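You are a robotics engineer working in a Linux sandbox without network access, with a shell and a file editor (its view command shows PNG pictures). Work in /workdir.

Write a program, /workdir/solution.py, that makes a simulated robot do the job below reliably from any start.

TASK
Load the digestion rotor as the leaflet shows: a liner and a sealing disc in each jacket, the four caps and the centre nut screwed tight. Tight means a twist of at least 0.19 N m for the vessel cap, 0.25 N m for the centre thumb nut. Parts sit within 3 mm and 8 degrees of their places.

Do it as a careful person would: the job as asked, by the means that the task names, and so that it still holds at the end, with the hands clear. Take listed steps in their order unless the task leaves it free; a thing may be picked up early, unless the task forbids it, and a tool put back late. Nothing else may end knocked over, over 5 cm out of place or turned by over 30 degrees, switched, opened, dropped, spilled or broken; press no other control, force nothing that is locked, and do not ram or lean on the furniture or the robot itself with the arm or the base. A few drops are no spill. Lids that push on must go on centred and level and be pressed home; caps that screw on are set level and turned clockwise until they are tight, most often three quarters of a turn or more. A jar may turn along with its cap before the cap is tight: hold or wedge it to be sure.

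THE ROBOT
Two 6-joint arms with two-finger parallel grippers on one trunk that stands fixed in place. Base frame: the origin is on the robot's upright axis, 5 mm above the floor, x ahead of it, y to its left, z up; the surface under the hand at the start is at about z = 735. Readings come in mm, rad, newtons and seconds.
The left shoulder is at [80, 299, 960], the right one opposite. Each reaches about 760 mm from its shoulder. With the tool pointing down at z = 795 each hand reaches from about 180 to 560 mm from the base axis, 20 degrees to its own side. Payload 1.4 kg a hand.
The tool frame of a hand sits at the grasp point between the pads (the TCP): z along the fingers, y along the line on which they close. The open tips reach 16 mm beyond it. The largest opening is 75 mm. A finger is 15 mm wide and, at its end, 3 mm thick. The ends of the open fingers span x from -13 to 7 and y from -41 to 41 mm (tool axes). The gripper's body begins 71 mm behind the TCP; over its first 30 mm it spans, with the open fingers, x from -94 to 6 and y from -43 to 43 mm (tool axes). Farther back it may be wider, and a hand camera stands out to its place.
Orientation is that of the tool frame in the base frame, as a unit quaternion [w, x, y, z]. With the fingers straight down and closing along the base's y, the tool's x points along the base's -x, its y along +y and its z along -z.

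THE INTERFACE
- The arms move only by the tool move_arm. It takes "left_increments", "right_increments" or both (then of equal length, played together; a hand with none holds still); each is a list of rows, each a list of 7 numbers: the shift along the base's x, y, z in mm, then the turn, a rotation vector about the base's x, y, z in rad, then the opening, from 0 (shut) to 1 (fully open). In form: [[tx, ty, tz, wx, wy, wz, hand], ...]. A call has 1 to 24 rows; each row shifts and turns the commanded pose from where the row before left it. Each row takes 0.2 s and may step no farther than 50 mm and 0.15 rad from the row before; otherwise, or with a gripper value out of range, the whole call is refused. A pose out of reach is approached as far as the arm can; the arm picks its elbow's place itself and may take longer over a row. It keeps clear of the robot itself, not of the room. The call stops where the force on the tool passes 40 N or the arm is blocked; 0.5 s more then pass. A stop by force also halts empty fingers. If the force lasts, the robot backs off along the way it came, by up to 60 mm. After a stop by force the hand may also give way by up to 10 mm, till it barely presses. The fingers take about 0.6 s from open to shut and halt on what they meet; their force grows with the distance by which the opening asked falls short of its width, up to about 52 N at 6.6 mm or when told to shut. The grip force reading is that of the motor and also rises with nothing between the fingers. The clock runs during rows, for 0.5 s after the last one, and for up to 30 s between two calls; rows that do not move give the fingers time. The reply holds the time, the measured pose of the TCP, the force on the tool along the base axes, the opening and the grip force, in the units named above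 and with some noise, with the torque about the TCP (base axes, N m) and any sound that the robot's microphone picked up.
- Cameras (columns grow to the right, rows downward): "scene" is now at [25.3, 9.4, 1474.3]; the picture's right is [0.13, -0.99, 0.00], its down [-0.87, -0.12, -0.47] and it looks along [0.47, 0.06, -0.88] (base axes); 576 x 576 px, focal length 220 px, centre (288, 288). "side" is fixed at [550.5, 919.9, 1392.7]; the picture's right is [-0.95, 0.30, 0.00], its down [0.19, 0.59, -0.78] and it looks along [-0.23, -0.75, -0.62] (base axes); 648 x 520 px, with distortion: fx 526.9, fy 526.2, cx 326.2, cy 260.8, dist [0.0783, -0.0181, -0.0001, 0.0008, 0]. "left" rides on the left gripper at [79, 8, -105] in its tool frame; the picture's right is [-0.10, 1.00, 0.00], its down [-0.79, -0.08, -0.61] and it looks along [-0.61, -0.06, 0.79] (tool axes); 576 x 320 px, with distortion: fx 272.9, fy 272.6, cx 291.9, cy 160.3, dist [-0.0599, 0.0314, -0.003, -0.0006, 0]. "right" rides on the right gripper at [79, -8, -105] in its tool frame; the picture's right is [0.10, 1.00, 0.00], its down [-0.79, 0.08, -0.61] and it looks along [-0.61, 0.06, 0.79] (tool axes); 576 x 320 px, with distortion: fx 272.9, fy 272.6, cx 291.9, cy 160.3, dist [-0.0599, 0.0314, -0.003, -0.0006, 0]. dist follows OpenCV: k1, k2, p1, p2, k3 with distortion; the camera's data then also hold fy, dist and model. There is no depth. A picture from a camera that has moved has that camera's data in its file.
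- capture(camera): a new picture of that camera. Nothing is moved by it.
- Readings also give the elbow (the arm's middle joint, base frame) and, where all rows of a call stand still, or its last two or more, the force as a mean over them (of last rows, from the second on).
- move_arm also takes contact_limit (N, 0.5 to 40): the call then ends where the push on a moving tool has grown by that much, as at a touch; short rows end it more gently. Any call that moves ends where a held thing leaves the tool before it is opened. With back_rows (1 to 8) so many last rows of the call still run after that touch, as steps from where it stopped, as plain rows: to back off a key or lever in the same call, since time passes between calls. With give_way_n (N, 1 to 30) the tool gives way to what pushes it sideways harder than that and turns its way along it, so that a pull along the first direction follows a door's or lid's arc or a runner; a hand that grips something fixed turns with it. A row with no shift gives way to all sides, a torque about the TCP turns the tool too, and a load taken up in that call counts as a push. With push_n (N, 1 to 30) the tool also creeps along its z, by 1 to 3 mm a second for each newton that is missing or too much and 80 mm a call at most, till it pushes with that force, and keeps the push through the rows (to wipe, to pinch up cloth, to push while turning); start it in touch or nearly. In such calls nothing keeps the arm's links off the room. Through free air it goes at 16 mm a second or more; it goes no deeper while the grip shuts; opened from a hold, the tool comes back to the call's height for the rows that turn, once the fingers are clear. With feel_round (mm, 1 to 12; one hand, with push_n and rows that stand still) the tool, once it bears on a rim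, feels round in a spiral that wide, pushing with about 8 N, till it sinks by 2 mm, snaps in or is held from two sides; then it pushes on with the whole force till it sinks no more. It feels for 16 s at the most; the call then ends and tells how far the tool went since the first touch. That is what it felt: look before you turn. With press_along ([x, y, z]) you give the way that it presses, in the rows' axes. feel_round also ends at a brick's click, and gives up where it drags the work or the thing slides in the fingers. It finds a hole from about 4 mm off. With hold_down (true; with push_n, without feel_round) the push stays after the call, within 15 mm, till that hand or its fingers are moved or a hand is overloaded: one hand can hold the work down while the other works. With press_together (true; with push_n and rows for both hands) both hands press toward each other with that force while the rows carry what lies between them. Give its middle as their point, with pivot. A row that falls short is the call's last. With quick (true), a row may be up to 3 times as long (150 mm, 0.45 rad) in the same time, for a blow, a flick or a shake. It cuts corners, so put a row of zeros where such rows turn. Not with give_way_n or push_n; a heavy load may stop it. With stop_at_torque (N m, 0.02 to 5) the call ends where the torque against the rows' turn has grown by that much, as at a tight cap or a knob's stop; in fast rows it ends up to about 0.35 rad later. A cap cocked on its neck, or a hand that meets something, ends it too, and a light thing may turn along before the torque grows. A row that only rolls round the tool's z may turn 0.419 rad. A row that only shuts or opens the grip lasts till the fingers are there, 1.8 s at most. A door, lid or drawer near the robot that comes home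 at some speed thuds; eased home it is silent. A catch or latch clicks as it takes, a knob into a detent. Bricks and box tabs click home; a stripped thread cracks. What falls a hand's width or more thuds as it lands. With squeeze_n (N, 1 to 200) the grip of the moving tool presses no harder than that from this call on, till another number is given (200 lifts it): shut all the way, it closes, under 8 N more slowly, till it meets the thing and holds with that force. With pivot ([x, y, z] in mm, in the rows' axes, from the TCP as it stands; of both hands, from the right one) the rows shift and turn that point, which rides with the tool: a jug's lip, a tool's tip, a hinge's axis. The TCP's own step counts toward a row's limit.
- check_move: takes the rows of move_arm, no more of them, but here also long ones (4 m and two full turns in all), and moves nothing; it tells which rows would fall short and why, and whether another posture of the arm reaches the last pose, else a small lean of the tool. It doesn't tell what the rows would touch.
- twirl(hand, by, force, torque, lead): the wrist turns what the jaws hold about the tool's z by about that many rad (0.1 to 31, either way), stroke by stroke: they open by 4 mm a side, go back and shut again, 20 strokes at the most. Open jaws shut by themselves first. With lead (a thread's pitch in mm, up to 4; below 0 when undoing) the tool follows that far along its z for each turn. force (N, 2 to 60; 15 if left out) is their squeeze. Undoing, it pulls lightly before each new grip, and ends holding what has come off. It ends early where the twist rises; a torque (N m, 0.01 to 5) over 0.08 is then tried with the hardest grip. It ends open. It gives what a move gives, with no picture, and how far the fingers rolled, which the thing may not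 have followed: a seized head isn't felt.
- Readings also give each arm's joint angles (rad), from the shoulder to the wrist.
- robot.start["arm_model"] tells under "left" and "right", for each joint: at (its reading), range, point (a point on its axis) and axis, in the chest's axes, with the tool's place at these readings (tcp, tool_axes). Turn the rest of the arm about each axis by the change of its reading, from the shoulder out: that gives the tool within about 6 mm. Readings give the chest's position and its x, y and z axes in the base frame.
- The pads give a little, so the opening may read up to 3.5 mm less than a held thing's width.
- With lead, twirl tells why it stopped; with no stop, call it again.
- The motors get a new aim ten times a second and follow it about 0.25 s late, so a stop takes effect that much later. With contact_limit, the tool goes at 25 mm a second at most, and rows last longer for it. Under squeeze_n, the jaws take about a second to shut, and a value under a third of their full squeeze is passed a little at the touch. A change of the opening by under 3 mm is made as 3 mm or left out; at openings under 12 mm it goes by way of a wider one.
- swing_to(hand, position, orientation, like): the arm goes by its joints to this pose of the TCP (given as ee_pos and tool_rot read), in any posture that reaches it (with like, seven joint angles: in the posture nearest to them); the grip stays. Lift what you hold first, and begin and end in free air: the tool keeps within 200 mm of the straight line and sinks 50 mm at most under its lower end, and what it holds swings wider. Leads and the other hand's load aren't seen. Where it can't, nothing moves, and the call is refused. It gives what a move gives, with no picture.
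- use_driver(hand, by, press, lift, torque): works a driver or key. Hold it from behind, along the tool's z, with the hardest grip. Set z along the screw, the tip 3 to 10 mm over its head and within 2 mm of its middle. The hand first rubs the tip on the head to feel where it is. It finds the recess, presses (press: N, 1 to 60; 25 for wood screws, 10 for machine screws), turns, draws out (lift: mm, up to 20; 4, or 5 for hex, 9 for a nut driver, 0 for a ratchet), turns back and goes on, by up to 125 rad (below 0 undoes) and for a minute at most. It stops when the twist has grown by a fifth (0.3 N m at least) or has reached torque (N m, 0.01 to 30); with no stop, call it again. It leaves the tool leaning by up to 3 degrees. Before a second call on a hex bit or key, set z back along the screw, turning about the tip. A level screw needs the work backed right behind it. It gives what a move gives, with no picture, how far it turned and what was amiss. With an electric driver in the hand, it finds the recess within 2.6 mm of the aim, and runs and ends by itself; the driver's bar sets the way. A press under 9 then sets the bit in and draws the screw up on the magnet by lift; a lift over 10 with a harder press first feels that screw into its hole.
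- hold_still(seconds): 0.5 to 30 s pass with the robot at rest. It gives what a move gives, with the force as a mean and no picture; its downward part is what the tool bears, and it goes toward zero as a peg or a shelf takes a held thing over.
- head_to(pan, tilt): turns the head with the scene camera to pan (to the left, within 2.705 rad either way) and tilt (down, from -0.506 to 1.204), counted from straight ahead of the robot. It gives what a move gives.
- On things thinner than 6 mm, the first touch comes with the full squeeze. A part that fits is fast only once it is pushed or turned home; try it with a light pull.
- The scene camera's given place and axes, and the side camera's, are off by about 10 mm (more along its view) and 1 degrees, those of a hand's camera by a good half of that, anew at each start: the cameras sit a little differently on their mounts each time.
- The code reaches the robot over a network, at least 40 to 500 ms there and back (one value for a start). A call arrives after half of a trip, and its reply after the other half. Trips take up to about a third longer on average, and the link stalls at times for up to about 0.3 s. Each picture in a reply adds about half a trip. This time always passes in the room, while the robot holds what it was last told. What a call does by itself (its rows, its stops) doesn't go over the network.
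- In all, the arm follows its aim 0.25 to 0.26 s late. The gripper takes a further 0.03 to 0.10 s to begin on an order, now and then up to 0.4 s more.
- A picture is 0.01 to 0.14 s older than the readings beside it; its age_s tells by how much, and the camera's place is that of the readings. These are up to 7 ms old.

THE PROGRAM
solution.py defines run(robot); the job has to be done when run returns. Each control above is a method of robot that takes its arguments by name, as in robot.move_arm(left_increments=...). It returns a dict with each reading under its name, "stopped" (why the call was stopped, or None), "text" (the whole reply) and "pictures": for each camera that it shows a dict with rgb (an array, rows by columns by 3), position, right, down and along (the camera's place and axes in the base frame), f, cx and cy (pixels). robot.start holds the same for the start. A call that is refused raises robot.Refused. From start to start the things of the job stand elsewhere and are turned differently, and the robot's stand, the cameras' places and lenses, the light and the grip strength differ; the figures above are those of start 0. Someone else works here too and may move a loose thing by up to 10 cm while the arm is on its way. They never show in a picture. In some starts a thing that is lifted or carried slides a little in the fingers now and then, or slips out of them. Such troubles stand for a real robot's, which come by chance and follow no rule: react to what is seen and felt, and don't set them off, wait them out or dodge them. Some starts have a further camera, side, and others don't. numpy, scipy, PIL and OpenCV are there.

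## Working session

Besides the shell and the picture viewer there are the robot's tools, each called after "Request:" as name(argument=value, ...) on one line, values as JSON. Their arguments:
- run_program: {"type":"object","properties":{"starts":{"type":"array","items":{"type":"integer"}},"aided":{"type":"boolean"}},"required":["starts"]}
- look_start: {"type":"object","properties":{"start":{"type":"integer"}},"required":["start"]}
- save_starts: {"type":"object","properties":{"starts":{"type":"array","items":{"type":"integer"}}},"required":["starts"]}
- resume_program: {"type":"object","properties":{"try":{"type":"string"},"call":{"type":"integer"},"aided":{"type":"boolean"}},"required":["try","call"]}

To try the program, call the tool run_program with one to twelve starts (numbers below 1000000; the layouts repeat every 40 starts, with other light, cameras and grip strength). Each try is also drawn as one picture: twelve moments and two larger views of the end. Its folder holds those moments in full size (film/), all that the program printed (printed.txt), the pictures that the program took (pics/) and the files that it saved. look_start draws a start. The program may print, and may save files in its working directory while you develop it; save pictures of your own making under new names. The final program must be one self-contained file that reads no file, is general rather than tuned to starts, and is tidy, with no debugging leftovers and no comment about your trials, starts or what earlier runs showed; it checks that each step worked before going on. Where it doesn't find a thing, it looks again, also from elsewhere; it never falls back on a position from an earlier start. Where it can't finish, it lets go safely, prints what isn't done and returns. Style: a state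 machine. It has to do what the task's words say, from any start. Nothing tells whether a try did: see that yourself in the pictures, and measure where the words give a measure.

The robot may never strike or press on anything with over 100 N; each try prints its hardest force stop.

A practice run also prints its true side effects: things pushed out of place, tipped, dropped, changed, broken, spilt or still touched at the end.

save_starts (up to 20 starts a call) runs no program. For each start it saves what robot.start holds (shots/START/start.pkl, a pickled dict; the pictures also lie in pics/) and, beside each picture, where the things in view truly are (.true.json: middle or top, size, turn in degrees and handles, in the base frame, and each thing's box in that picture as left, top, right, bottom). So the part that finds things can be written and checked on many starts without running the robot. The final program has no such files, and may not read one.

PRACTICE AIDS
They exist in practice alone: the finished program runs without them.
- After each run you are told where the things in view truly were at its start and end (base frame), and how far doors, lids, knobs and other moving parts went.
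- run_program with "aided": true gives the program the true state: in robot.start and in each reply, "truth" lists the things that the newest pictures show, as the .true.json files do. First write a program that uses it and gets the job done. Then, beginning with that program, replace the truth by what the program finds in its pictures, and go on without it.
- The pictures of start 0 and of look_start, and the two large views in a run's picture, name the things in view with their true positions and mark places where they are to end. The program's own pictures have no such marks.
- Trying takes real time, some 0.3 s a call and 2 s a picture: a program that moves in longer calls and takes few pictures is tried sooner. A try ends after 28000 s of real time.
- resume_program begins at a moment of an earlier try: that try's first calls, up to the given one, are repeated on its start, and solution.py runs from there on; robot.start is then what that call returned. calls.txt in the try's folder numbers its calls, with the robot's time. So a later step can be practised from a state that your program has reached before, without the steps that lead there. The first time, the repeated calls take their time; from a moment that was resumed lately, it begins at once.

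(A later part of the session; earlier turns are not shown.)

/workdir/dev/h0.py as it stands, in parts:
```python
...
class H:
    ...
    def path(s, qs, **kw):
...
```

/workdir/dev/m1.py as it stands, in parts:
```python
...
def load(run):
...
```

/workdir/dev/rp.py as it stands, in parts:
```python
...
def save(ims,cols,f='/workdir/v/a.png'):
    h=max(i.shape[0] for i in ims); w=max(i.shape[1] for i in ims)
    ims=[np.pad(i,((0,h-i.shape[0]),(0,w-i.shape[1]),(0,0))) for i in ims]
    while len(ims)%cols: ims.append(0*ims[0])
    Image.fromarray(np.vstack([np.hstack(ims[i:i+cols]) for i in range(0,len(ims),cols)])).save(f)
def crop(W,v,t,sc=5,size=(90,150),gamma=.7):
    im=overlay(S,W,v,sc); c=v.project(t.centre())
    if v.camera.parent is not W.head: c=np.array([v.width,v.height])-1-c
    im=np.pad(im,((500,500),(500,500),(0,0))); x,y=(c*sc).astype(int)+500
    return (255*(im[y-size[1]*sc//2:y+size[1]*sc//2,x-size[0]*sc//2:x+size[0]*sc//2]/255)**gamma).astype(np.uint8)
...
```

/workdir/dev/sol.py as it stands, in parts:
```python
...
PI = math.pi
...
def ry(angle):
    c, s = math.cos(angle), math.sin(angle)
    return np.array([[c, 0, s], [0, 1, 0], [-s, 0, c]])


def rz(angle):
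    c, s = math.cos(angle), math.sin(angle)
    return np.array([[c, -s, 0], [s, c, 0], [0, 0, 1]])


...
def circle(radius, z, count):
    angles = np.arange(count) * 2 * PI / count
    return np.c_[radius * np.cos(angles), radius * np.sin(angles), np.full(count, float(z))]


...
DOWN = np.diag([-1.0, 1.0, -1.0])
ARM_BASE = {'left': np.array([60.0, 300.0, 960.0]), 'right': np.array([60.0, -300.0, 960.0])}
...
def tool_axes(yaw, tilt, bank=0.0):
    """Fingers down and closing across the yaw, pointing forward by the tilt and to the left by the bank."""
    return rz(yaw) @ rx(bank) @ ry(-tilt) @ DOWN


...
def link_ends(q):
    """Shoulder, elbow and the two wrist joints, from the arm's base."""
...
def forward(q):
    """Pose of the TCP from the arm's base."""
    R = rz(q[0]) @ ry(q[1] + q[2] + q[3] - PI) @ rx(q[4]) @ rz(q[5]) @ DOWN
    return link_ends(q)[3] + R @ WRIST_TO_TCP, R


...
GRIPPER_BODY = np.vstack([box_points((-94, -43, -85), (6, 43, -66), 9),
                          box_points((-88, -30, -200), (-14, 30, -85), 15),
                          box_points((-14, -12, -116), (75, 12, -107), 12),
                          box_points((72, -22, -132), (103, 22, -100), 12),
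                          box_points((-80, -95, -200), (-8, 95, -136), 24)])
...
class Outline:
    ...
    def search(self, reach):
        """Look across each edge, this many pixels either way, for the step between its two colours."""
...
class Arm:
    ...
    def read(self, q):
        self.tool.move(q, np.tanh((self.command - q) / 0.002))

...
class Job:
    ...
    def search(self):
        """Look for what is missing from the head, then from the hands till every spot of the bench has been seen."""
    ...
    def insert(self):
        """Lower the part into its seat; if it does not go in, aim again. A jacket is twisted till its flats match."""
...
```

```bash
cd /workdir && for f in runs/03[1-9]*/out.txt runs/04*/out.txt; do n=$(grep -c "leant" $f); if [ $n -gt 0 ]; then echo $f $n; grep -B1 "leant" $f | cut -c1-170 | head -8; fi; done; cat runs/03[1-9]*/out.txt runs/04*/out.txt | grep '^   |' | sed 's/[0-9.]\+/N/g' | sort | uniq -c | sort -rn | head -40
```

```text
runs/037_start44/out.txt 1
     #482 move l n7 t853 p [326.3 220.6 779.4] e [ 7.3 -1.9  1.8] [ 10  -9 -17  -4  -3  -2] F [1 2 3] Tz 0.06 gap 31.8
   | the left forearm leant on something, up to 6 N
runs/041_start44/out.txt 5
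     #472 move l n21 t812 p [317.5 222.9 816.6] e [ 3.4 -3.6  5.1] [  0 -19  -9   4  -8   0] F [0 0 3] Tz 0.07 gap 31.1
   | the left forearm leant on something, up to 4 N
--
     #474 move l n7 t814 p [329.9 215.8 805.1] e [14.9 -9.  24.1] [  2 -76 -30  29  -4   0] F [-5  4 12] Tz 0.05 gap 31.1
   | the left forearm leant on something, up to 18 N
     #475 move l n2 t815 p [331.  215.8 806.2] e [16.  -9.  25.2] [  3 -78 -34  32  -2   0] F [-3  2  1] Tz -0.02 gap 51.1
   | the left forearm leant on something, up to 18 N
--
runs/041_start45/out.txt 2
     #356 move l n7 t616 p [308.  270.2 833.5] e [ 2.3 -0.7 11.3] [  5 -37  -6  28  -4  -4] F [-4  4  7] Tz -0.04 gap 32.3
   | the left forearm leant on something, up to 11 N
     #357 move l n2 t618 p [308.8 270.1 834.9] e [ 3.1 -0.9 12.6] [  6 -40  -9  32  -4  -4] F [-2  2  0] Tz 0.03 gap 53.2
   | the left forearm leant on something, up to 10 N
runs/041_start46/out.txt 2
     #573 move l n7 t1120 p [319.8 154.2 783.7] e [ 9.6 -9.1 19.9] [  1 -59 -20  26  -5  -7] F [-4  4  8] Tz -0.02 gap 31.4
   | the left forearm leant on something, up to 13 N
     #574 move l n2 t1121 p [320.6 153.8 785.2] e [10.4 -9.4 21.5] [  2 -61 -24  31  -6 -10] F [1 0 0] Tz 0.03 gap 51.4
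   | the left forearm leant on something, up to 12 N
runs/043_start165/out.txt 12
     #893 move r n20 t1451 p [ 310.5 -188.8  828.6] e [ 1.3  2.1 17.9] [ -2 -52  -7  39   9   4] F [-3 -3  8] Tz -0.08 gap 36.7
   | the right forearm leant on something, up to 13 N
--
     #895 move r n7 t1453 p [ 311.  -188.9  823.5] e [ 2.3  1.6 46.5] [  -3 -122  -12  116    3    2] F [-8 -9 18] Tz -0.03 gap 36.7
   | the right forearm leant on something, up to 31 N
--
     #896 move r n3 t1455 p [ 311.2 -189.5  830.3] e [ 2.5  0.9 53.3] [  -4 -137  -16  136    2    2] F [-3 -3  3] Tz 0.0 gap 56.6
   | the right forearm leant on something, up to 30 N
runs/043_start167/out.txt 2
     #884 move l n19 t1502 p [126.8 532.2 864.1] e [ 0.3  0.1 -0.8] [ -1  -6   7 -10  -2  -4] F [ 0 -5  0] Tz 0.02 gap 75.0
   | the left forearm leant on something, up to 4 N
--
     #1013 move l n12 t1769 p [144.8 543.6 893.2] e [18.1 11.3 28.3] [ -79 -146    1  -30   23  -22] F [1 1 0] Tz -0.03 gap 75.0
   | the left forearm leant on something, up to 18 N
    294    | hardest press of base, trunk or arm so far: N N
    165    | stopped in row N (right hand): the torque grew by the amount asked; the commanded pose is now the measured one
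    156    | stops so far: N
    152    | stopped in row N (left hand): the torque grew by the amount asked; the commanded pose is now the measured one
    116    | heard: thud
     21    | stopped in row N (left hand): the held thing left the tool; the commanded pose is now the measured one
     15    | right hand out of reach, approached as far as the arm can: row N (row N: the arm would meet the robot's body; short by N mm and N rad)
     12    | the right forearm leant on something, up to N N
     12    | the left forearm leant on something, up to N N
     11    | stopped in row N (right hand): the held thing left the tool; the commanded pose is now the measured one
      5    | left hand out of reach, approached as far as the arm can: row N (row N: the arm would meet the robot's body; short by N mm and N rad)
      4    | heard: thud, thud
      2    | stopped in row N (left hand): the arm was blocked (arm near the robot's body); the commanded pose is now the measured one
      1    | stopped in row N (right hand): the arm was blocked (arm near the robot's body); the commanded pose is now the measured one
      1    | stopped in row N (left hand): the arm was blocked; the commanded pose is now the measured one
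      1    | right hand out of reach, approached as far as the arm can: row N (row N: the arm is stretched; short by N mm and N rad)
      1    | heard: thud, thud, thud, thud
```

```bash
cd /workdir && cat src/10_geometry.py
```

```text
"""Load a digestion rotor: jackets, liners, sealing discs, caps, shield and centre nut.

Lengths are in mm and angles in rad. One Kalman filter holds the places of all things together
with the errors of both arms and all cameras; it is fed with the outlines seen in each picture.
A state machine (class Job) surveys the bench, then fetches, seats and checks one part at a time.
"""
import itertools
import math
from collections import Counter, namedtuple

import cv2
import numpy as np
from scipy import ndimage
from scipy.spatial.distance import cdist
from scipy.spatial.transform import Rotation

PI = math.pi
EYE = np.eye(3)
SIDES = ('left', 'right')


# ---------------------------------------------------------------- geometry

def rotm(vector):
    return cv2.Rodrigues(np.asarray(vector, float))[0]


def rotv(matrix):
    return Rotation.from_matrix(matrix).as_rotvec()


def rx(angle):
    c, s = math.cos(angle), math.sin(angle)
    return np.array([[1, 0, 0], [0, c, -s], [0, s, c]])


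def ry(angle):
    c, s = math.cos(angle), math.sin(angle)
    return np.array([[c, 0, s], [0, 1, 0], [-s, 0, c]])


def rz(angle):
    c, s = math.cos(angle), math.sin(angle)
    return np.array([[c, -s, 0], [s, c, 0], [0, 0, 1]])


def up(height):
    return np.array([0.0, 0.0, height])


def norm(vector):
    return np.sqrt(np.sum(np.square(vector), axis=-1))


def unit(vector):
    return vector / (norm(vector)[..., None] + 1e-12)


def apart(a, b):
    """Level distance between two points."""
    return math.hypot(a[0] - b[0], a[1] - b[1])


def bearing(vector):
    return math.atan2(vector[1], vector[0])


def wrap(angle, period=2 * PI):
    return (angle + period / 2) % period - period / 2


def lean(R):
    """Angle between a frame's z axis and the vertical."""
    return math.acos(max(-1.0, min(1.0, R[2, 2])))


def swing(a, b):
    """The least rotation that turns one direction into another."""
    axis = np.cross(a, b)
    return rotm(unit(axis) * math.atan2(norm(axis), a @ b))


def circle(radius, z, count):
    angles = np.arange(count) * 2 * PI / count
    return np.c_[radius * np.cos(angles), radius * np.sin(angles), np.full(count, float(z))]


def grid(*axes):
    return np.stack(np.meshgrid(*axes, indexing='ij'), -1).reshape(-1, len(axes)).astype(float)


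def box_points(low, high, step):
    points = grid(*[np.linspace(a, b, math.ceil((b - a) / step) + 1) for a, b in zip(low, high)])
    return points[((points == low) | (points == high)).any(1)]


# ---------------------------------------------------------------- the robot's build

DOWN = np.diag([-1.0, 1.0, -1.0])
ARM_BASE = {'left': np.array([60.0, 300.0, 960.0]), 'right': np.array([60.0, -300.0, 960.0])}
UPPER_ARM, FOREARM, FOREARM_BEND, WRIST_LINK = 264.0, math.hypot(245, 60), math.atan2(60, 245), 74.0
WRIST_TO_TCP = np.array([44.0, 0.0, 166.3])
JOINT_LOW = np.array([-2.58, -1.535, 0.40, -1.535, -1.535, -2.059])
JOINT_HIGH = np.array([2.58, 2.059, 3.054, 1.535, 1.535, 2.059])
FULL_GAP = 75.0
GRIP_POINT = np.array([1.5, 0.0, 10.5])
BODY_COLUMNS = ((0, 0, 60, 1500), (65, 300, 66, 1010), (65, -300, 66, 1010))     # x, y, radius and top
CHEST_PLATE = (np.array([-150.0, -445.0, 795.0]), np.array([163.0, 445.0, 860.0]))


def tool_axes(yaw, tilt, bank=0.0):
    """Fingers down and closing across the yaw, pointing forward by the tilt and to the left by the bank."""
    return rz(yaw) @ rx(bank) @ ry(-tilt) @ DOWN


def tool_yaw(R):
    return math.atan2(-R[0, 1], R[1, 1])


def link_ends(q):
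    """Shoulder, elbow and the two wrist joints, from the arm's base."""
    swing, shoulder, elbow, wrist = q[:4]
    c, s, r, h = math.cos(swing), math.sin(swing), 20.0, 0.0
    points = [(r * c, r * s, h)]
    for length, angle in ((UPPER_ARM, shoulder), (FOREARM, shoulder + elbow - FOREARM_BEND),
                          (WRIST_LINK, shoulder + elbow + wrist)):
        r, h = r + length * math.sin(angle), h + length * math.cos(angle)
        points.append((r * c, r * s, h))
    return np.array(points)


def forward(q):
    """Pose of the TCP from the arm's base."""
    R = rz(q[0]) @ ry(q[1] + q[2] + q[3] - PI) @ rx(q[4]) @ rz(q[5]) @ DOWN
    return link_ends(q)[3] + R @ WRIST_TO_TCP, R


def inverse(p, R):
    """Joint angles for a pose of the TCP from the arm's base, or None beyond the reach."""
    wrist = p - R @ WRIST_TO_TCP
    swing = bearing(wrist)
    M = rz(-swing) @ R @ DOWN
    pitch = math.atan2(M[0, 2], M[2, 2])
    r = math.hypot(wrist[0], wrist[1]) - 20 + WRIST_LINK * math.sin(pitch)
    h = wrist[2] + WRIST_LINK * math.cos(pitch)
    cosine = (r * r + h * h - UPPER_ARM ** 2 - FOREARM ** 2) / (2 * UPPER_ARM * FOREARM)
    if abs(cosine) > 1:
        return None
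    bend = math.acos(cosine)
    shoulder = math.atan2(r, h) - math.atan2(FOREARM * math.sin(bend), UPPER_ARM + FOREARM * cosine)
    elbow = bend + FOREARM_BEND
    return np.array([swing, shoulder, elbow, pitch + PI - shoulder - elbow,
                     -math.asin(max(-1.0, min(1.0, M[1, 2]))), math.atan2(M[1, 0], M[1, 1])])


def jacobian(q):
    """Shift and turn of the TCP for a turn of each joint."""
    p, R = forward(q)
    columns = []
    for step in 1e-5 * np.eye(6):
        p1, R1 = forward(q + step)
        turn = R1 @ R.T
        columns.append(np.r_[p1 - p, turn[2, 1], turn[0, 2], turn[1, 0]] / 1e-5)
    return np.array(columns).T


def joint_margin(q):
    return -1.0 if q is None else float(min((q - JOINT_LOW).min(), (JOINT_HIGH - q).min()))


def gravity_load(q):
    """Each joint's load from the arm's weight, scaled by how far that joint gives."""
    pitch = q[1] + q[2] + q[3] - PI
    wrist = -(99 + 60 * math.cos(q[4])) * math.sin(pitch)
    elbow = wrist + 2.4 * FOREARM * math.sin(q[1] + q[2] - FOREARM_BEND)
    shoulder = elbow + 3.6 * UPPER_ARM * math.sin(q[1])
    return np.array([0, shoulder, elbow, 4 * wrist, -240 * math.sin(q[4]) * math.cos(pitch), 0]) * 9.81e-3


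def finger_points():
    points = []
    for z in np.r_[np.linspace(16, -55, 14), -62, -70]:
        rise = min(1.0, (16 - z) / 71)
        front, thick = -4 - 90 * rise, 3 + 22 * rise
        for x in np.linspace(front, 7, int((7 - front) / 6) + 2):
            points += [(x, 2 * rise, z), (x, thick, z)]
        for y in np.arange(2 * rise + 5, thick - 1, 5):
            points += [(front, y, z), (7, y, z)]
    return np.array(points)


FINGER = finger_points()
GRIPPER_BODY = np.vstack([box_points((-94, -43, -85), (6, 43, -66), 9),
                          box_points((-88, -30, -200), (-14, 30, -85), 15),
                          box_points((-14, -12, -116), (75, 12, -107), 12),
                          box_points((72, -22, -132), (103, 22, -100), 12),
                          box_points((-80, -95, -200), (-8, 95, -136), 24)])
FINGER_BACK = np.array([(7, 0, 17), (7, 3, 17), (7, 7, -12), (7, 24, -52), (7, 24, -75), (7, 0, -75)], float)
FINGER_INSIDE = np.array([(7, 0, 17), (-6, 0, 17), (-19, 0, 0), (-45, 0, -36), (-90, 0, -60), (7, 0, -75)], float)
FINGER_OUTLINES = (((7, 2.3, 12), (7, 6.6, -12), 1), ((7, 7.4, -14), (7, 21.4, -48), 1),
                   ((-8.2, 0, 12), (-18, 0, 0), -1), ((-20.8, 0, -4), (-33.5, 0, -24), -1))


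def hand_points(gap):
    """Points on the surface of the gripper, in the tool frame."""
    finger = FINGER + [0, gap / 2, 0]
    return np.vstack([finger, finger * [1, -1, 1], GRIPPER_BODY])
```

```bash
cd /workdir && cat src/20_belief.py | sed -n 60,135p; cat > dev/f1.py <<'EOF'
import sys, pickle, glob, re, numpy as np
sys.path.insert(0,'/workdir/dev')
import sol as S
np.set_printoptions(precision=0, suppress=True, linewidth=200)
for f in sorted(glob.glob('/workdir/runs/0[34]*/out.txt')):
    t=open(f).read().split('\n'); ns=[]
    for i,l in enumerate(t):
        if 'leant' in l:
            m=re.search(r'#(\d+) move',t[i-1]) or re.search(r'#(\d+) move',t[i-2])
            if m: ns.append((int(m.group(1)),l[-6:]))
    if not ns: continue
    d=dict(ns)
    try: g=open(f.replace('out.txt','moves.pkl'),'rb')
    except: continue
    while True:
        try: n,tt,k,kw,r,aim,q=pickle.load(g)
        except EOFError: break
        if n in d:
            E=S.link_ends(q)+S.ARM_BASE[k]; p,R=S.forward(q)
            print(f.split('/')[-2],n,k,d[n],'elbow',E[1],'w1',E[2],'w2',E[3],'tcp',p+S.ARM_BASE[k],'z',(R[:,2]*100))
EOF
python dev/f1.py
```

```text
            spread[:3, 3:] = np.cross(spread[3:, 3:].T, self.p - pivot).T
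        self.belief.cov[self.slot, self.slot] += spread @ spread.T

    def put(self, parent, p, R, sigma, pivot=None):
        """Start afresh from a pose within a parent."""
        self.parent, self.p, self.R = parent, np.array(p, float), R
        self.belief.cov[self.slot, :] = 0
        self.belief.cov[:, self.slot] = 0
        self.loosen(sigma, pivot)

    def pose_in(self, other):
        (p, R), (origin, axes) = self.pose(), other.pose()
        return (p - origin) @ axes, axes.T @ R


class Tool(Frame):
    """The true TCP. Each joint is off its reading by an offset, sag, play and a local remainder."""
    SIGMA = np.array([[12, 12, 12, 50, 50, 50], [0, 1.2, 1.5, 2.5, 3, 0],
                      [1.5, .8, .8, 1, 1, 1], [1, 1, 1.2, 2.5, 2.5, 2.5]]) * 1e-3
    USUAL = np.array([[0, 0, 0, 0, 0, 0], [0, .6, .5, 2, 3.5, 0],
                      [-2.5, -1, -.5, -.5, -1, -.6], [0, 0, 0, 0, 0, 0]]) * 1e-3

    def __init__(self, belief, side, q):
        self.side, self.errors, self.q, self.play, self.gap = side, self.USUAL.copy(), q, np.zeros(6), FULL_GAP
        base = Frame(belief, None, ARM_BASE[side], EYE, [3, 3, 3, .006, .006, .003])
        super().__init__(belief, base, *forward(q), self.SIGMA.ravel())
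        self.move(q, self.play)
        self.barred = []    # joint angles that the arm was stopped from reaching

    @staticmethod
    def causes(q, play):
        return np.array([np.ones(6), gravity_load(q), play, np.ones(6)])

    def true_angles(self, q, play):
        return q + (self.errors * self.causes(q, play)).sum(0)

    def move(self, q, play):
        """Take new readings; the local remainder fades as the arm goes elsewhere."""
        kept = math.exp(-norm(q - self.q) / 1.5)
        rest = slice(self.slot.stop - 6, self.slot.stop)
        self.belief.cov[rest, :] *= kept
        self.belief.cov[:, rest] *= kept
        self.belief.cov[rest, rest] += np.diag((1 - kept ** 2) * self.SIGMA[3] ** 2)
        self.q, self.play = q, play
        self.set_mean(self.errors * [[1], [1], [1], [kept]], np.zeros(24))

    def mean(self):
        return self.errors

    def set_mean(self, mean, change):
        self.errors = mean + change.reshape(4, 6)
        self.p, self.R = forward(self.true_angles(self.q, self.play))

    def own_motions(self):
        joints = jacobian(self.true_angles(self.q, self.play))
        return np.hstack([joints * cause for cause in self.causes(self.q, self.play)])

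    def trouble_at(self, q):
        """About how often the arm was stopped on its way to such joint angles."""
        return sum(math.exp(-(norm(q - barred) / 0.3) ** 2) for barred in self.barred)

    def pose_at(self, q):
        """Where the TCP would truly be at these readings."""
        (origin, axes), (p, R) = self.parent_pose(), forward(self.true_angles(q, np.zeros(6)))
        return origin + axes @ p, axes @ R

    def solve(self, p, R):
        """The readings at which the TCP truly has this pose, or None."""
        origin, axes = self.parent_pose()
        angles = inverse((p - origin) @ axes, axes.T @ R)
        if angles is None:
            return None
        q = angles - self.errors[0]
        return q + angles - self.true_angles(q, np.zeros(6))


037_start44 482 left to 6 N elbow [ 266.  177. 1107.] w1 [430.  79. 943.] w2 [394. 100. 882.] tcp [326. 221. 779.] z [-30.  55. -78.]
041_start44 472 left to 4 N elbow [ 250.  185. 1130.] w1 [423.  80. 978.] w2 [386. 102. 918.] tcp [318. 223. 817.] z [-31.  55. -78.]
041_start44 474 left o 18 N elbow [ 253.  183. 1125.] w1 [427.  77. 975.] w2 [393.  97. 913.] tcp [330. 216. 805.] z [-27.  53. -80.]
041_start44 475 left o 18 N elbow [ 253.  183. 1125.] w1 [428.  77. 977.] w2 [394.  97. 914.] tcp [331. 216. 806.] z [-26.  53. -80.]
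041_start44 521 left to 4 N elbow [ 254.  183. 1124.] w1 [424.  80. 968.] w2 [385. 103. 909.] tcp [314. 228. 814.] z [-33.  58. -75.]
041_start44 523 left to 6 N elbow [ 265.  177. 1107.] w1 [428.  80. 941.] w2 [391. 102. 881.] tcp [321. 225. 781.] z [-31.  56. -77.]
041_start45 356 left o 11 N elbow [ 225.  189. 1155.] w1 [367.  93. 970.] w2 [330. 118. 911.] tcp [308. 270. 834.] z [-11.  74. -66.]
041_start45 357 left o 10 N elbow [ 224.  190. 1155.] w1 [368.  93. 971.] w2 [331. 118. 913.] tcp [309. 270. 835.] z [-11.  74. -66.]
041_start46 573 left o 13 N elbow [ 228.  147. 1124.] w1 [376.  13. 970.] w2 [352.  35. 904.] tcp [320. 154. 784.] z [-13.  50. -86.]
041_start46 574 left o 12 N elbow [ 228.  148. 1124.] w1 [377.  13. 972.] w2 [353.  35. 906.] tcp [321. 154. 785.] z [-13.  50. -86.]
043_start165 893 right o 13 N elbow [ 212. -173. 1155.] w1 [ 370.  -42. 1008.] w2 [343. -65. 943.] tcp [ 310. -189.  829.] z [-14. -53. -83.]
043_start165 895 right o 31 N elbow [ 214. -171. 1152.] w1 [ 370.  -41. 1003.] w2 [343. -64. 937.] tcp [ 311. -189.  824.] z [-14. -54. -83.]
043_start165 896 right o 30 N elbow [ 212. -173. 1155.] w1 [ 370.  -42. 1009.] w2 [343. -65. 944.] tcp [ 311. -190.  830.] z [-14. -54. -83.]
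043_start165 897 right to 6 N elbow [ 201. -183. 1168.] w1 [ 370.  -42. 1046.] w2 [343. -65. 981.] tcp [ 312. -190.  867.] z [-14. -54. -83.]
043_start165 1137 right o 16 N elbow [ 211. -176. 1157.] w1 [ 368.  -48. 1006.] w2 [341. -70. 941.] tcp [ 307. -191.  824.] z [-15. -52. -84.]
043_start165 1139 right o 32 N elbow [ 213. -174. 1155.] w1 [ 368.  -47. 1001.] w2 [341. -69. 936.] tcp [ 308. -192.  820.] z [-14. -52. -84.]
043_start165 1140 right o 32 N elbow [ 211. -177. 1158.] w1 [ 368.  -49. 1007.] w2 [341. -70. 942.] tcp [ 308. -192.  825.] z [-14. -52. -84.]
043_start165 1141 right to 6 N elbow [ 198. -188. 1172.] w1 [ 368.  -49. 1048.] w2 [342. -70. 982.] tcp [ 309. -192.  865.] z [-14. -52. -85.]
043_start165 1282 right o 19 N elbow [ 212. -173. 1155.] w1 [ 370.  -42. 1008.] w2 [342. -65. 944.] tcp [ 307. -191.  831.] z [-15. -54. -83.]
043_start165 1284 right o 35 N elbow [ 214. -172. 1153.] w1 [ 370.  -42. 1003.] w2 [342. -65. 938.] tcp [ 308. -191.  826.] z [-15. -55. -82.]
043_start165 1285 right o 35 N elbow [ 212. -173. 1155.] w1 [ 370.  -42. 1009.] w2 [342. -65. 945.] tcp [ 308. -191.  833.] z [-15. -55. -82.]
043_start165 1286 right to 6 N elbow [ 200. -184. 1169.] w1 [ 371.  -43. 1049.] w2 [343. -65. 984.] tcp [ 310. -191.  871.] z [-15. -54. -83.]
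043_start167 884 left to 4 N elbow [  99.  492. 1157.] w1 [ 142.  708. 1033.] w2 [134. 665. 973.] tcp [127. 532. 864.] z [ -2. -59. -81.]
043_start167 1013 left o 18 N elbow [ 106.  460. 1179.] w1 [ 170.  687. 1089.] w2 [ 161.  656. 1023.] tcp [145. 544. 893.] z [ -6. -44. -90.]
```

```bash
cd /workdir && sed -i "s/,'z',(R\[:,2\]\*100))/,'q',q*100,'aim',aim*100)/" dev/f1.py && python dev/f1.py | cut -d' ' -f1-6,20- | cut -c1-200; grep -h "rotor \[" runs/041_start44/out.txt | tail -1 | cut -c1-100;  grep -h "rotor \[" runs/041_start45/out.txt | tail -1| cut -c1-100;  grep -h "rotor \[" runs/041_start46/out.txt | tail -1| cut -c1-100; sed -n 1,75p src/30_things.py
```

```text
037_start44 482 left to 6 N 100. 882.] tcp [326. 221. 779.] q [-54.  98. 154. 123.  32. -38.] aim [-55.  99. 155. 123.  33. -38.]
041_start44 472 left to 4 N 102. 918.] tcp [318. 223. 817.] q [-55.  87. 158. 130.  32. -39.] aim [-54.  89. 159. 130.  33. -39.]
041_start44 474 left o 18 N  97. 913.] tcp [330. 216. 805.] q [-55.  90. 155. 126.  32. -38.] aim [-55.  97. 158. 123.  33. -38.]
041_start44 475 left o 18 N  97. 914.] tcp [331. 216. 806.] q [-54.  90. 154. 126.  32. -38.] aim [-55.  97. 158. 123.  33. -38.]
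041_start44 521 left to 4 N 103. 909.] tcp [314. 228. 814.] q [-54.  90. 158. 132.  33. -38.] aim [-55.  91. 157. 132.  33. -38.]
041_start44 523 left to 6 N 102. 881.] tcp [321. 225. 781.] q [-54.  98. 155. 124.  33. -38.] aim [-55.  99. 156. 124.  33. -38.]
041_start45 356 left o 11 N 118. 911.] tcp [308. 270. 834.] q [-59.  74. 189. 116.  58. -66.] aim [-60.  78. 190. 113.  59. -66.]
041_start45 357 left o 10 N 118. 913.] tcp [309. 270. 835.] q [-59.  74. 189. 117.  58. -66.] aim [-60.  78. 190. 113.  59. -66.]
041_start46 573 left o 13 N  35. 904.] tcp [320. 154. 784.] q [-74.  90. 156. 114.  28. -49.] aim [-74.  96. 158. 111.  29. -48.]
041_start46 574 left o 12 N  35. 906.] tcp [321. 154. 785.] q [-74.  90. 156. 114.  28. -49.] aim [-74.  96. 158. 111.  29. -48.]
043_start165 893 right o 13 N -65. 943.] tcp [ 310. -189.  829.] q [ 69.  74. 169. 120. -33.  54.] aim [ 70.  79. 170. 116. -34.  53.]
043_start165 895 right o 31 N -64. 937.] tcp [ 311. -189.  824.] q [ 70.  75. 169. 119. -33.  54.] aim [ 70.  88. 170. 107. -33.  53.]
043_start165 896 right o 30 N -65. 944.] tcp [ 311. -190.  830.] q [ 69.  74. 169. 121. -33.  54.] aim [ 70.  88. 170. 107. -33.  53.]
043_start165 897 right to 6 N -65. 981.] tcp [ 312. -190.  867.] q [ 69.  66. 165. 132. -33.  54.] aim [ 69.  65. 164. 134. -33.  54.]
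043_start165 1137 right o 16 N -70. 941.] tcp [ 307. -191.  824.] q [ 69.  73. 172. 117. -31.  54.] aim [ 69.  77. 173. 114. -32.  55.]
043_start165 1139 right o 32 N -69. 936.] tcp [ 308. -192.  820.] q [ 69.  74. 172. 116. -32.  54.] aim [ 69.  85. 174. 105. -32.  55.]
043_start165 1140 right o 32 N -70. 942.] tcp [ 308. -192.  825.] q [ 68.  72. 172. 117. -32.  54.] aim [ 69.  85. 174. 105. -32.  55.]
043_start165 1141 right to 6 N -70. 982.] tcp [ 309. -192.  865.] q [ 68.  64. 169. 129. -32.  54.] aim [ 68.  64. 168. 130. -32.  54.]
043_start165 1282 right o 19 N -65. 944.] tcp [ 307. -191.  831.] q [ 69.  74. 169. 122. -33.  53.] aim [ 69.  79. 171. 116. -34.  53.]
043_start165 1284 right o 35 N -65. 938.] tcp [ 308. -191.  826.] q [ 69.  75. 169. 121. -33.  53.] aim [ 70.  87. 172. 107. -34.  53.]
043_start165 1285 right o 35 N -65. 945.] tcp [ 308. -191.  833.] q [ 70.  74. 169. 123. -33.  53.] aim [ 70.  87. 172. 107. -34.  53.]
043_start165 1286 right to 6 N -65. 984.] tcp [ 310. -191.  871.] q [ 69.  66. 165. 134. -33.  53.] aim [ 69.  65. 164. 136. -33.  53.]
043_start167 884 left to 4 N w2 [134. 665. 973.] tcp [127. 532. 864.] q [137.  73. 159. 144.  -9.  10.] aim [137.  74. 159. 145.  -9.  10.]
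043_start167 1013 left o 18 N [ 161.  656. 1023.] tcp [145. 544. 893.] q [129.  59. 159. 142.  -7.   8.] aim [137.  74. 159. 145.  -9.  10.]
   #662 look right cpu0.2 bench 747.6 rotor [450.4  -6.4] -1.724 r85 s95 j91 c95
   #1302 look left cpu0.2 bench 745.7 rotor [448.9  37.9] 1.725 r84 s100 j78 j79 j82 c88
   #752 look left cpu0.2 bench 733.4 rotor [439.6 -52. ] -1.699 r79 s99 j99 c87
# ---------------------------------------------------------------- the things of the job

OTHER, WHITE, OCHRE, RED, BLUE, NAVY, BLACK, STEEL, RED_RIMMED = range(9)
END, WALL, BORE = range(3)
HEX_NORMALS = circle(1, 0, 6)[:3, :2]


class Solid:
    """A round or six-sided prism along z. The bevels are those of its foot, its top and its bore's mouth."""

    def __init__(self, colour, radius, bottom, top, bore=0.0, bevels=(0, 0, 0), six_sided=False, at=(0, 0)):
        self.colour, self.radius, self.bottom, self.top = colour, radius, bottom, top
        self.bore, self.six_sided, self.at = bore, six_sided, np.array([at[0], at[1], 0.0])
        if six_sided:
            outward, slide = np.repeat(circle(1, 0, 6), 6, 0), np.tile(np.linspace(-.45, .45, 6), 6)[:, None]
        else:
            outward, slide = circle(1, 0, 72 if radius > 40 else 28 if radius > 11 else 12), 0
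        along = np.cross(up(1), outward)
        rims = [(radius, bottom, 1, -1, bevels[0]), (radius, top, 1, 1, bevels[1])]
        rims += [(bore, bottom, -1, -1, 0), (bore, top, -1, 1, bevels[2])] if bore else []
        self.corners = np.vstack([r * (outward + slide * along) + up(z) for r, z, _, _, _ in rims])
        self.wall_cuts = np.vstack([bevel * out * outward for _, _, out, _, bevel in rims])
        self.end_cuts = np.repeat([up(bevel * end) for _, _, _, end, bevel in rims], len(outward), 0)
        self.tangents = np.tile(along, (len(rims), 1))

    def crossing(self, eye, rays, radius):
        """Where rays enter and leave the endless prism of this radius."""
        if self.six_sided:
            start, rate = HEX_NORMALS @ eye[:2], rays[:, :2] @ HEX_NORMALS.T + 1e-12
            a, b = (-radius - start) / rate, (radius - start) / rate
            return np.minimum(a, b).max(1), np.maximum(a, b).min(1)
        a, b = rays[:, 0] ** 2 + rays[:, 1] ** 2 + 1e-12, rays[:, :2] @ eye[:2]
        square = b * b - a * (eye[:2] @ eye[:2] - radius ** 2)
        root = np.sqrt(np.maximum(square, 0))
        return np.where(square > 0, (-b - root) / a, np.inf), np.where(square > 0, (root - b) / a, -np.inf)

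    def hit(self, eye, rays):
        """Distance along each ray and the face that it meets."""
        eye = eye - self.at
        a, b = (self.bottom - eye[2]) / (rays[:, 2] + 1e-12), (self.top - eye[2]) / (rays[:, 2] + 1e-12)
        near, far = np.minimum(a, b), np.maximum(a, b)
        enter, leave = self.crossing(eye, rays, self.radius)
        distance, face = np.maximum(near, enter), np.where(enter > near, WALL, END)
        if self.bore:
            bore_enter, bore_leave = self.crossing(eye, rays, self.bore)
            within = (bore_enter < distance) & (distance < bore_leave)
            distance, face = np.where(within, bore_leave, distance), np.where(within, BORE, face)
        return np.where((distance < np.minimum(far, leave)) & (distance > 0), distance, np.inf), face

    def outline(self, eye):
        """Points on the rims and sides as seen from the eye, without and with the bevels, and their tangents."""
        eye = eye - self.at
        facing_wall, facing_end = (((eye - self.corners) * cuts).sum(1) for cuts in (self.wall_cuts, self.end_cuts))
        on_end = (facing_wall * facing_end < 0) & (abs(facing_wall) > abs(facing_end))
        rims = self.corners - np.where(on_end[:, None], self.wall_cuts, self.end_cuts)
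        if self.six_sided:
            angles, radius = (np.arange(6) + .5) * PI / 3, self.radius / math.cos(PI / 6)
        else:
            half = math.acos(min(1.0, self.radius / max(1e-6, math.hypot(eye[0], eye[1]))))
            angles, radius = bearing(eye) + np.array([-half, half]), self.radius
        count = int(np.clip((self.top - self.bottom) / 3, 2, 14))
        angle, z = grid(angles, self.bottom + (self.top - self.bottom) * (np.arange(count) + .5) / count).T
        sides = np.c_[radius * np.cos(angle), radius * np.sin(angle), z]
        return (np.vstack([self.corners, sides]) + self.at, np.vstack([rims, sides]) + self.at,
                np.vstack([self.tangents, np.tile(up(1), (len(z), 1))]))


SOCKETS = np.array([(39.0, 39.0, 0), (-39.0, 39.0, 0), (-39.0, -39.0, 0), (39.0, -39.0, 0)])
ROTOR_SOLIDS = [Solid(WHITE, 88, 3.6, 16, 0, (0, 2, 0)), Solid(WHITE, 10.1, 16, 124.8), Solid(STEEL, 4.5, 124.8, 161.3)] + \
               [Solid(NAVY, 23, 16, 31.8, 17.9, (0, 0, 2), True, socket) for socket in SOCKETS]

# body: the prism that a search looks for; grip and width: where the fingers take the part;
# entry and seat: height of its foot over the bench where it first meets its place, and where it rests;
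# lying: how far its axis leans when it lies on its side.
Kind = namedtuple('Kind', 'name count height radius body solids grip width entry seat lying', defaults=(PI / 2,))
```

```bash
cd /workdir && for r in 041_start44 041_start45 041_start46 043_start165 043_start167; do ls runs/$r/pics | head -5 | tr '\n' ' '; echo; done; sed -n 352,360p runs/041_start45/calls.txt | cut -c1-200; cat dev/rp.py | head -40
```

```text
000_left.json 000_left.png 000_right.json 000_right.png 000_scene.json 
000_left.json 000_left.png 000_right.json 000_right.png 000_scene.json 
000_left.json 000_left.png 000_right.json 000_right.png 000_scene.json 
000_left.json 000_left.png 000_right.json 000_right.png 000_scene.json 
000_left.json 000_left.png 000_right.json 000_right.png 000_scene.json 
352 607.0 s move_arm
353 608.6 s move_arm
354 614.2 s move_arm
355 614.3 s capture
356 616.5 s move_arm
357 617.7 s move_arm
358 619.4 s move_arm
359 619.5 s capture
360 619.7 s capture
import os; os.environ['OMP_NUM_THREADS']='1'; os.environ['OPENBLAS_NUM_THREADS']='1'
import hooked as S, pickle, io, sys, glob
from hooked import *
from PIL import Image
class _Dropper: pass
_Dropper.__module__="hooked"; S._Dropper=_Dropper
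def one(run,n): return next(snaps(run,'o',None,'o%04d.pkl'%n))
def snaps(run, kind='o', only=None, file=None):
    folder=glob.glob(('/workdir/dev/ds/' if file else '/workdir/runs/')+run)[0]
    cache={}
    class U(pickle.Unpickler):
        def persistent_load(s,k):
            if k=='robot': return None
            if k=='view': return 'old view'
            if k=='spots': return None
            if k=='clutter':
                c=Clutter.__new__(Clutter); c.field=np.load(folder+'/clutter.npy',mmap_mode='r'); return c
            if k.startswith('kind:'): return next(x for x in LEAFLET_ORDER+(ROTOR,) if x.name==k[5:])
            return getattr(S,k[6:])
    with open(folder+'/'+(file or 'snaps.pkl'),'rb') as f:
        while True:
            try: n,b=pickle.load(f)
            except EOFError: return
            if n[0] in kind and (only is None or int(n[1:]) in only):
                j,e=U(io.BytesIO(b)).load()
                if j.world.clutter: j.world.clutter.bench=j.world.bench
                W=j.world
                if W.spots is None:
                    if 'sp' not in cache and W.bench_edges: sp=workspace(2.7); cache['sp']=sp[W.from_edge(sp)>-50]
                    W.spots=cache.get('sp',None) if W.bench_edges else workspace(2.7)
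                yield int(n[1:]),j,e
def save(ims,cols,f='/workdir/v/a.png'):
    h=max(i.shape[0] for i in ims); w=max(i.shape[1] for i in ims)
    ims=[np.pad(i,((0,h-i.shape[0]),(0,w-i.shape[1]),(0,0))) for i in ims]
    while len(ims)%cols: ims.append(0*ims[0])
    Image.fromarray(np.vstack([np.hstack(ims[i:i+cols]) for i in range(0,len(ims),cols)])).save(f)
def crop(W,v,t,sc=5,size=(90,150),gamma=.7):
    im=overlay(S,W,v,sc); c=v.project(t.centre())
    if v.camera.parent is not W.head: c=np.array([v.width,v.height])-1-c
    im=np.pad(im,((500,500),(500,500),(0,0))); x,y=(c*sc).astype(int)+500
```

```bash
cd /workdir && cp dev/sol.py solution.py && cat >> solution.py <<'EOF'

def run(robot):
    def shot(c, n):
        d = robot.capture(camera=c); cv2.imwrite(n + '.png', d['pictures'][c]['rgb'][..., ::-1]); return d
    shot('scene', 'a')
    for k, (p, yaw) in enumerate((((330, -130, 930), 1.3), ((500, -140, 940), 1.9))):
        x, y, z, w = Rotation.from_matrix(tool_axes(yaw, 0.85)).as_quat()
        try: print(robot.swing_to(hand='right', position=list(p), orientation=[w, x, y, z])['text'][-300:])
        except Exception as e: print(e)
        shot('right', 'b%d' % k)
EOF
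```

```text
(no output)
```

Request:
resume_program(try="041_start45", call=356)

```text
start 45: the program ran to its end; ended at 619 s after 5 calls; force stops 0; side effects: mw liner is still touched; mw liner is still touched; picture: runs/044_start45/film.png
truly, at the start (base frame, mm): pressure jacket middle [292.0, 35.0, 786.0], turned 139.0 degrees; sample liner middle [206.0, 245.0, 782.0], turned -140.0 degrees; sealing disc middle [258.0, -149.0, 755.0], turned -46.0 degrees; pressure jacket middle [379.0, 322.0, 786.0], turned 56.0 degrees; sample liner middle [337.0, 389.0, 782.0], turned 25.0 degrees; sealing disc middle [556.0, 119.0, 755.0], turned 21.0 degrees; pressure jacket middle [407.0, 506.0, 786.0], turned 121.0 degrees; sample liner middle [538.0, 268.0, 782.0], turned -74.0 degrees; sealing disc middle [350.0, -201.0, 755.0], turned -87.0 degrees; pressure jacket middle [517.0, 460.0, 786.0], turned -152.0 degrees; sample liner middle [307.0, 281.0, 782.0], turned 19.0 degrees; sealing disc middle [286.0, 136.0, 755.0], turned 47.0 degrees; rotor shield middle [488.0, -180.0, 758.0], turned 28.0 degrees; vessel cap middle [322.0, -273.0, 765.0], turned 95.0 degrees; vessel cap middle [495.0, -382.0, 765.0], turned 81.0 degrees; vessel cap middle [654.0, -9.0, 765.0], turned 155.0 degrees
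truly, at the end (base frame, mm): pressure jacket middle [472.0, 80.0, 802.0], turned -142.0 degrees; sample liner middle [485.0, 3.0, 816.0], turned -175.0 degrees; sealing disc middle [258.0, -149.0, 755.0], turned -46.0 degrees; pressure jacket middle [407.0, -9.0, 802.0], turned -22.0 degrees; sample liner middle [392.0, 366.0, 762.0], turned 84.0 degrees; sealing disc middle [556.0, 119.0, 755.0], turned 21.0 degrees; pressure jacket middle [396.0, 67.0, 802.0], turned 39.0 degrees; sample liner middle [397.0, 67.0, 816.0], turned -111.0 degrees; sealing disc middle [350.0, -201.0, 755.0], turned -87.0 degrees; pressure jacket middle [485.0, 3.0, 802.0], turned 158.0 degrees; sample liner middle [306.0, 278.0, 793.0], turned 49.0 degrees; sealing disc middle [286.0, 136.0, 755.0], turned 47.0 degrees; rotor shield middle [488.0, -180.0, 758.0], turned 28.0 degrees; vessel cap middle [322.0, -273.0, 765.0], turned 95.0 degrees; vessel cap middle [495.0, -382.0, 765.0], turned 81.0 degrees; vessel cap middle [654.0, -9.0, 765.0], turned 155.0 degrees
_force: 0.0
right_joint angles: [0.304, -0.145, 0.0, 2.3, 0.435, 0.901, -0.782]
right_elbow: [43.0, -304.9, 1221.0]
the left forearm leant on something, up to 12 N
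chest position: [-0.2, 0.0, 960.0]
chest axes: [[1.0, 0.0, 0.0002], [0.0, 1.0, 0.0], [-0.0002, 0.0, 1.0]]
head pan, tilt: [0.003, 1.138]
it found no way there; nothing moved
```

```bash
cd /workdir/runs/044_start45 && ls; python -c "
from PIL import Image
a=Image.open('a.png').crop((130,150,400,420)).resize((640,640),Image.LANCZOS); b=Image.open('b0.png').rotate(180).resize((1152,640),Image.LANCZOS)
c=Image.new('RGB',(1792,640)); c.paste(a,(0,0)); c.paste(b,(640,0)); c.save('/workdir/v/a.png')"
```

```text
a.png
b0.png
b1.png
calls.txt
film
film.png
pics
printed.txt
solution.py
```

View /workdir/v/a.png

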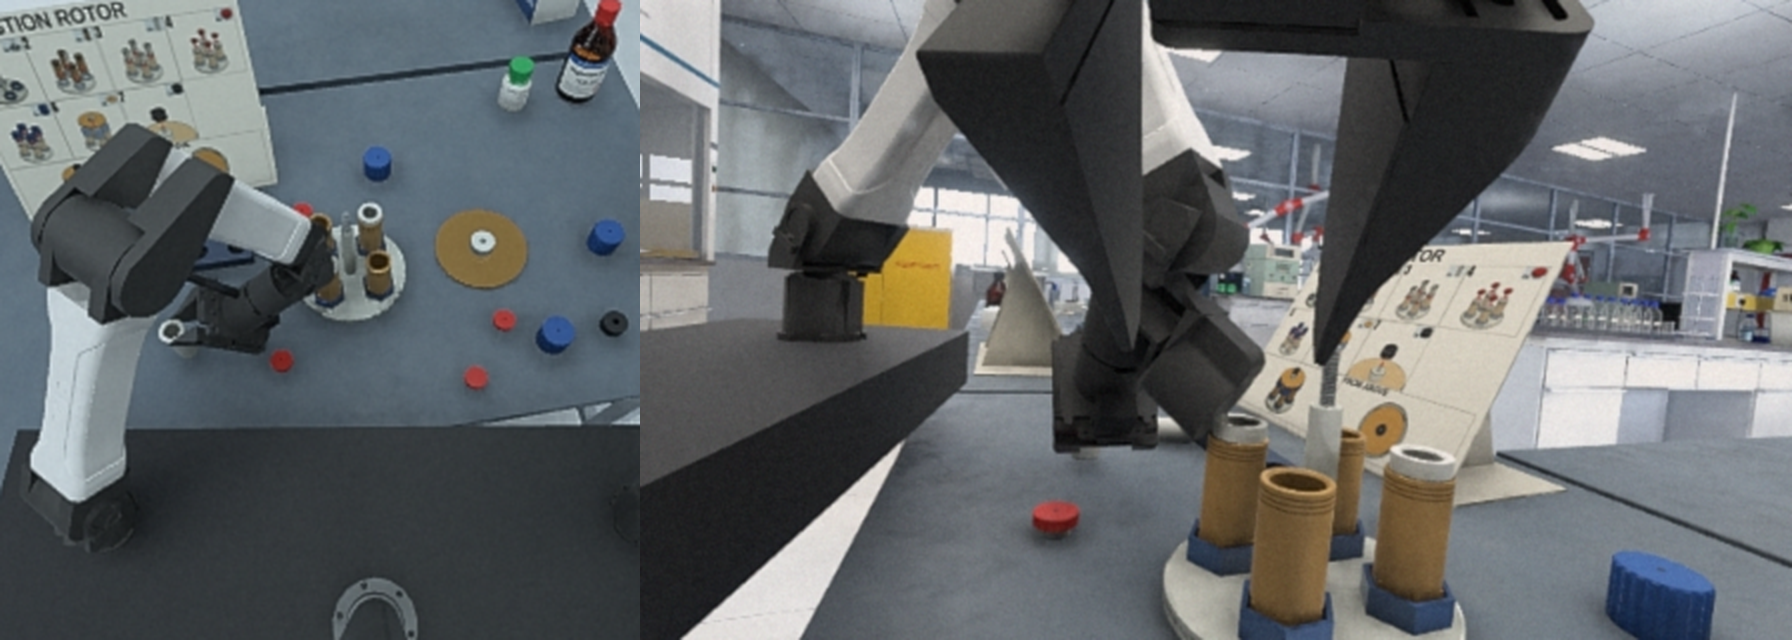

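```bash
cd /workdir && ls runs/044_start45/pics; cat > dev/f2.py <<'EOF'
import sys, json, glob, numpy as np, cv2
sys.path.insert(0,'/workdir/dev')
from sol import *
np.set_printoptions(precision=0, suppress=True, linewidth=200)
q=np.array([-.59,.74,1.89,1.16,.58,-.66])
import pickle
g=open('/workdir/runs/041_start45/moves.pkl','rb')
while True:
    n,tt,k,kw,r,aim,q=pickle.load(g)
    if n==356: break
E=link_ends(q)+ARM_BASE['left']; R4=rz(q[0])@ry(q[1]+q[2]+q[3]-PI)@DOWN
print('liner top in link4',(np.array([397,67,852])-E[3])@R4, 'w1',(E[2]-E[3])@R4)
f=sorted(glob.glob('/workdir/runs/044_start45/pics/*right.json'))[-1]; c=json.load(open(f)); print(f,c)
im=cv2.imread(f.replace('.json','.png')); sc=4; im=cv2.resize(im,None,fx=sc,fy=sc,interpolation=cv2.INTER_CUBIC)
im=(255*(im/255.)**.6).astype(np.uint8)
eye=np.array(c['position']); A=np.array([c['right'],c['down'],c['along']])
def pr(P):
    L=(P-eye)@A.T; return (L[:,:2]/L[:,2:]*c['f']+[c['cx'],c['cy']]+.5)*sc
def dr(P,col):
    for u,v in pr(P): cv2.circle(im,(int(u),int(v)),2,col,-1)
dr(E,(0,0,255)); p,R=forward(q); dr(GRIPPER_BODY[::3]@R.T+p+ARM_BASE['left'],(0,255,0))
x0,x1,rad,z=eval(sys.argv[1])
for x in (x0,x1): dr((circle(rad,x,24)[:,[2,0,1]]+[0,0,z])@R4.T+E[3],(255,0,255))
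dr(circle(14,0,16)+[397,67,852],(255,255,0))
im=im[::-1,::-1]; cv2.imwrite('/workdir/v/a.png',im[200:1100,700:1600])
EOF
python dev/f2.py "(-35,-85,30,0)"
```

```text
402_scene.json
402_scene.png
404_right.json
404_right.png
406_right.json
406_right.png
liner top in link4 [-103.   -5.   -4.] w1 [ -0.   0. -74.]
/workdir/runs/044_start45/pics/406_right.json {'position': [303.9, -258.0, 939.7], 'right': [-0.9745, 0.2141, -0.0672], 'down': [-0.0499, 0.0856, 0.9951], 'along': [0.2188, 0.9731, -0.0728], 'f': 272.9, 'cx': 291.9, 'cy': 160.3, 'fy': 272.6, 'dist': [-0.0599, 0.0314, -0.003, -0.0006, 0], 'model': 'radial', 'age_s': 0.044}
```

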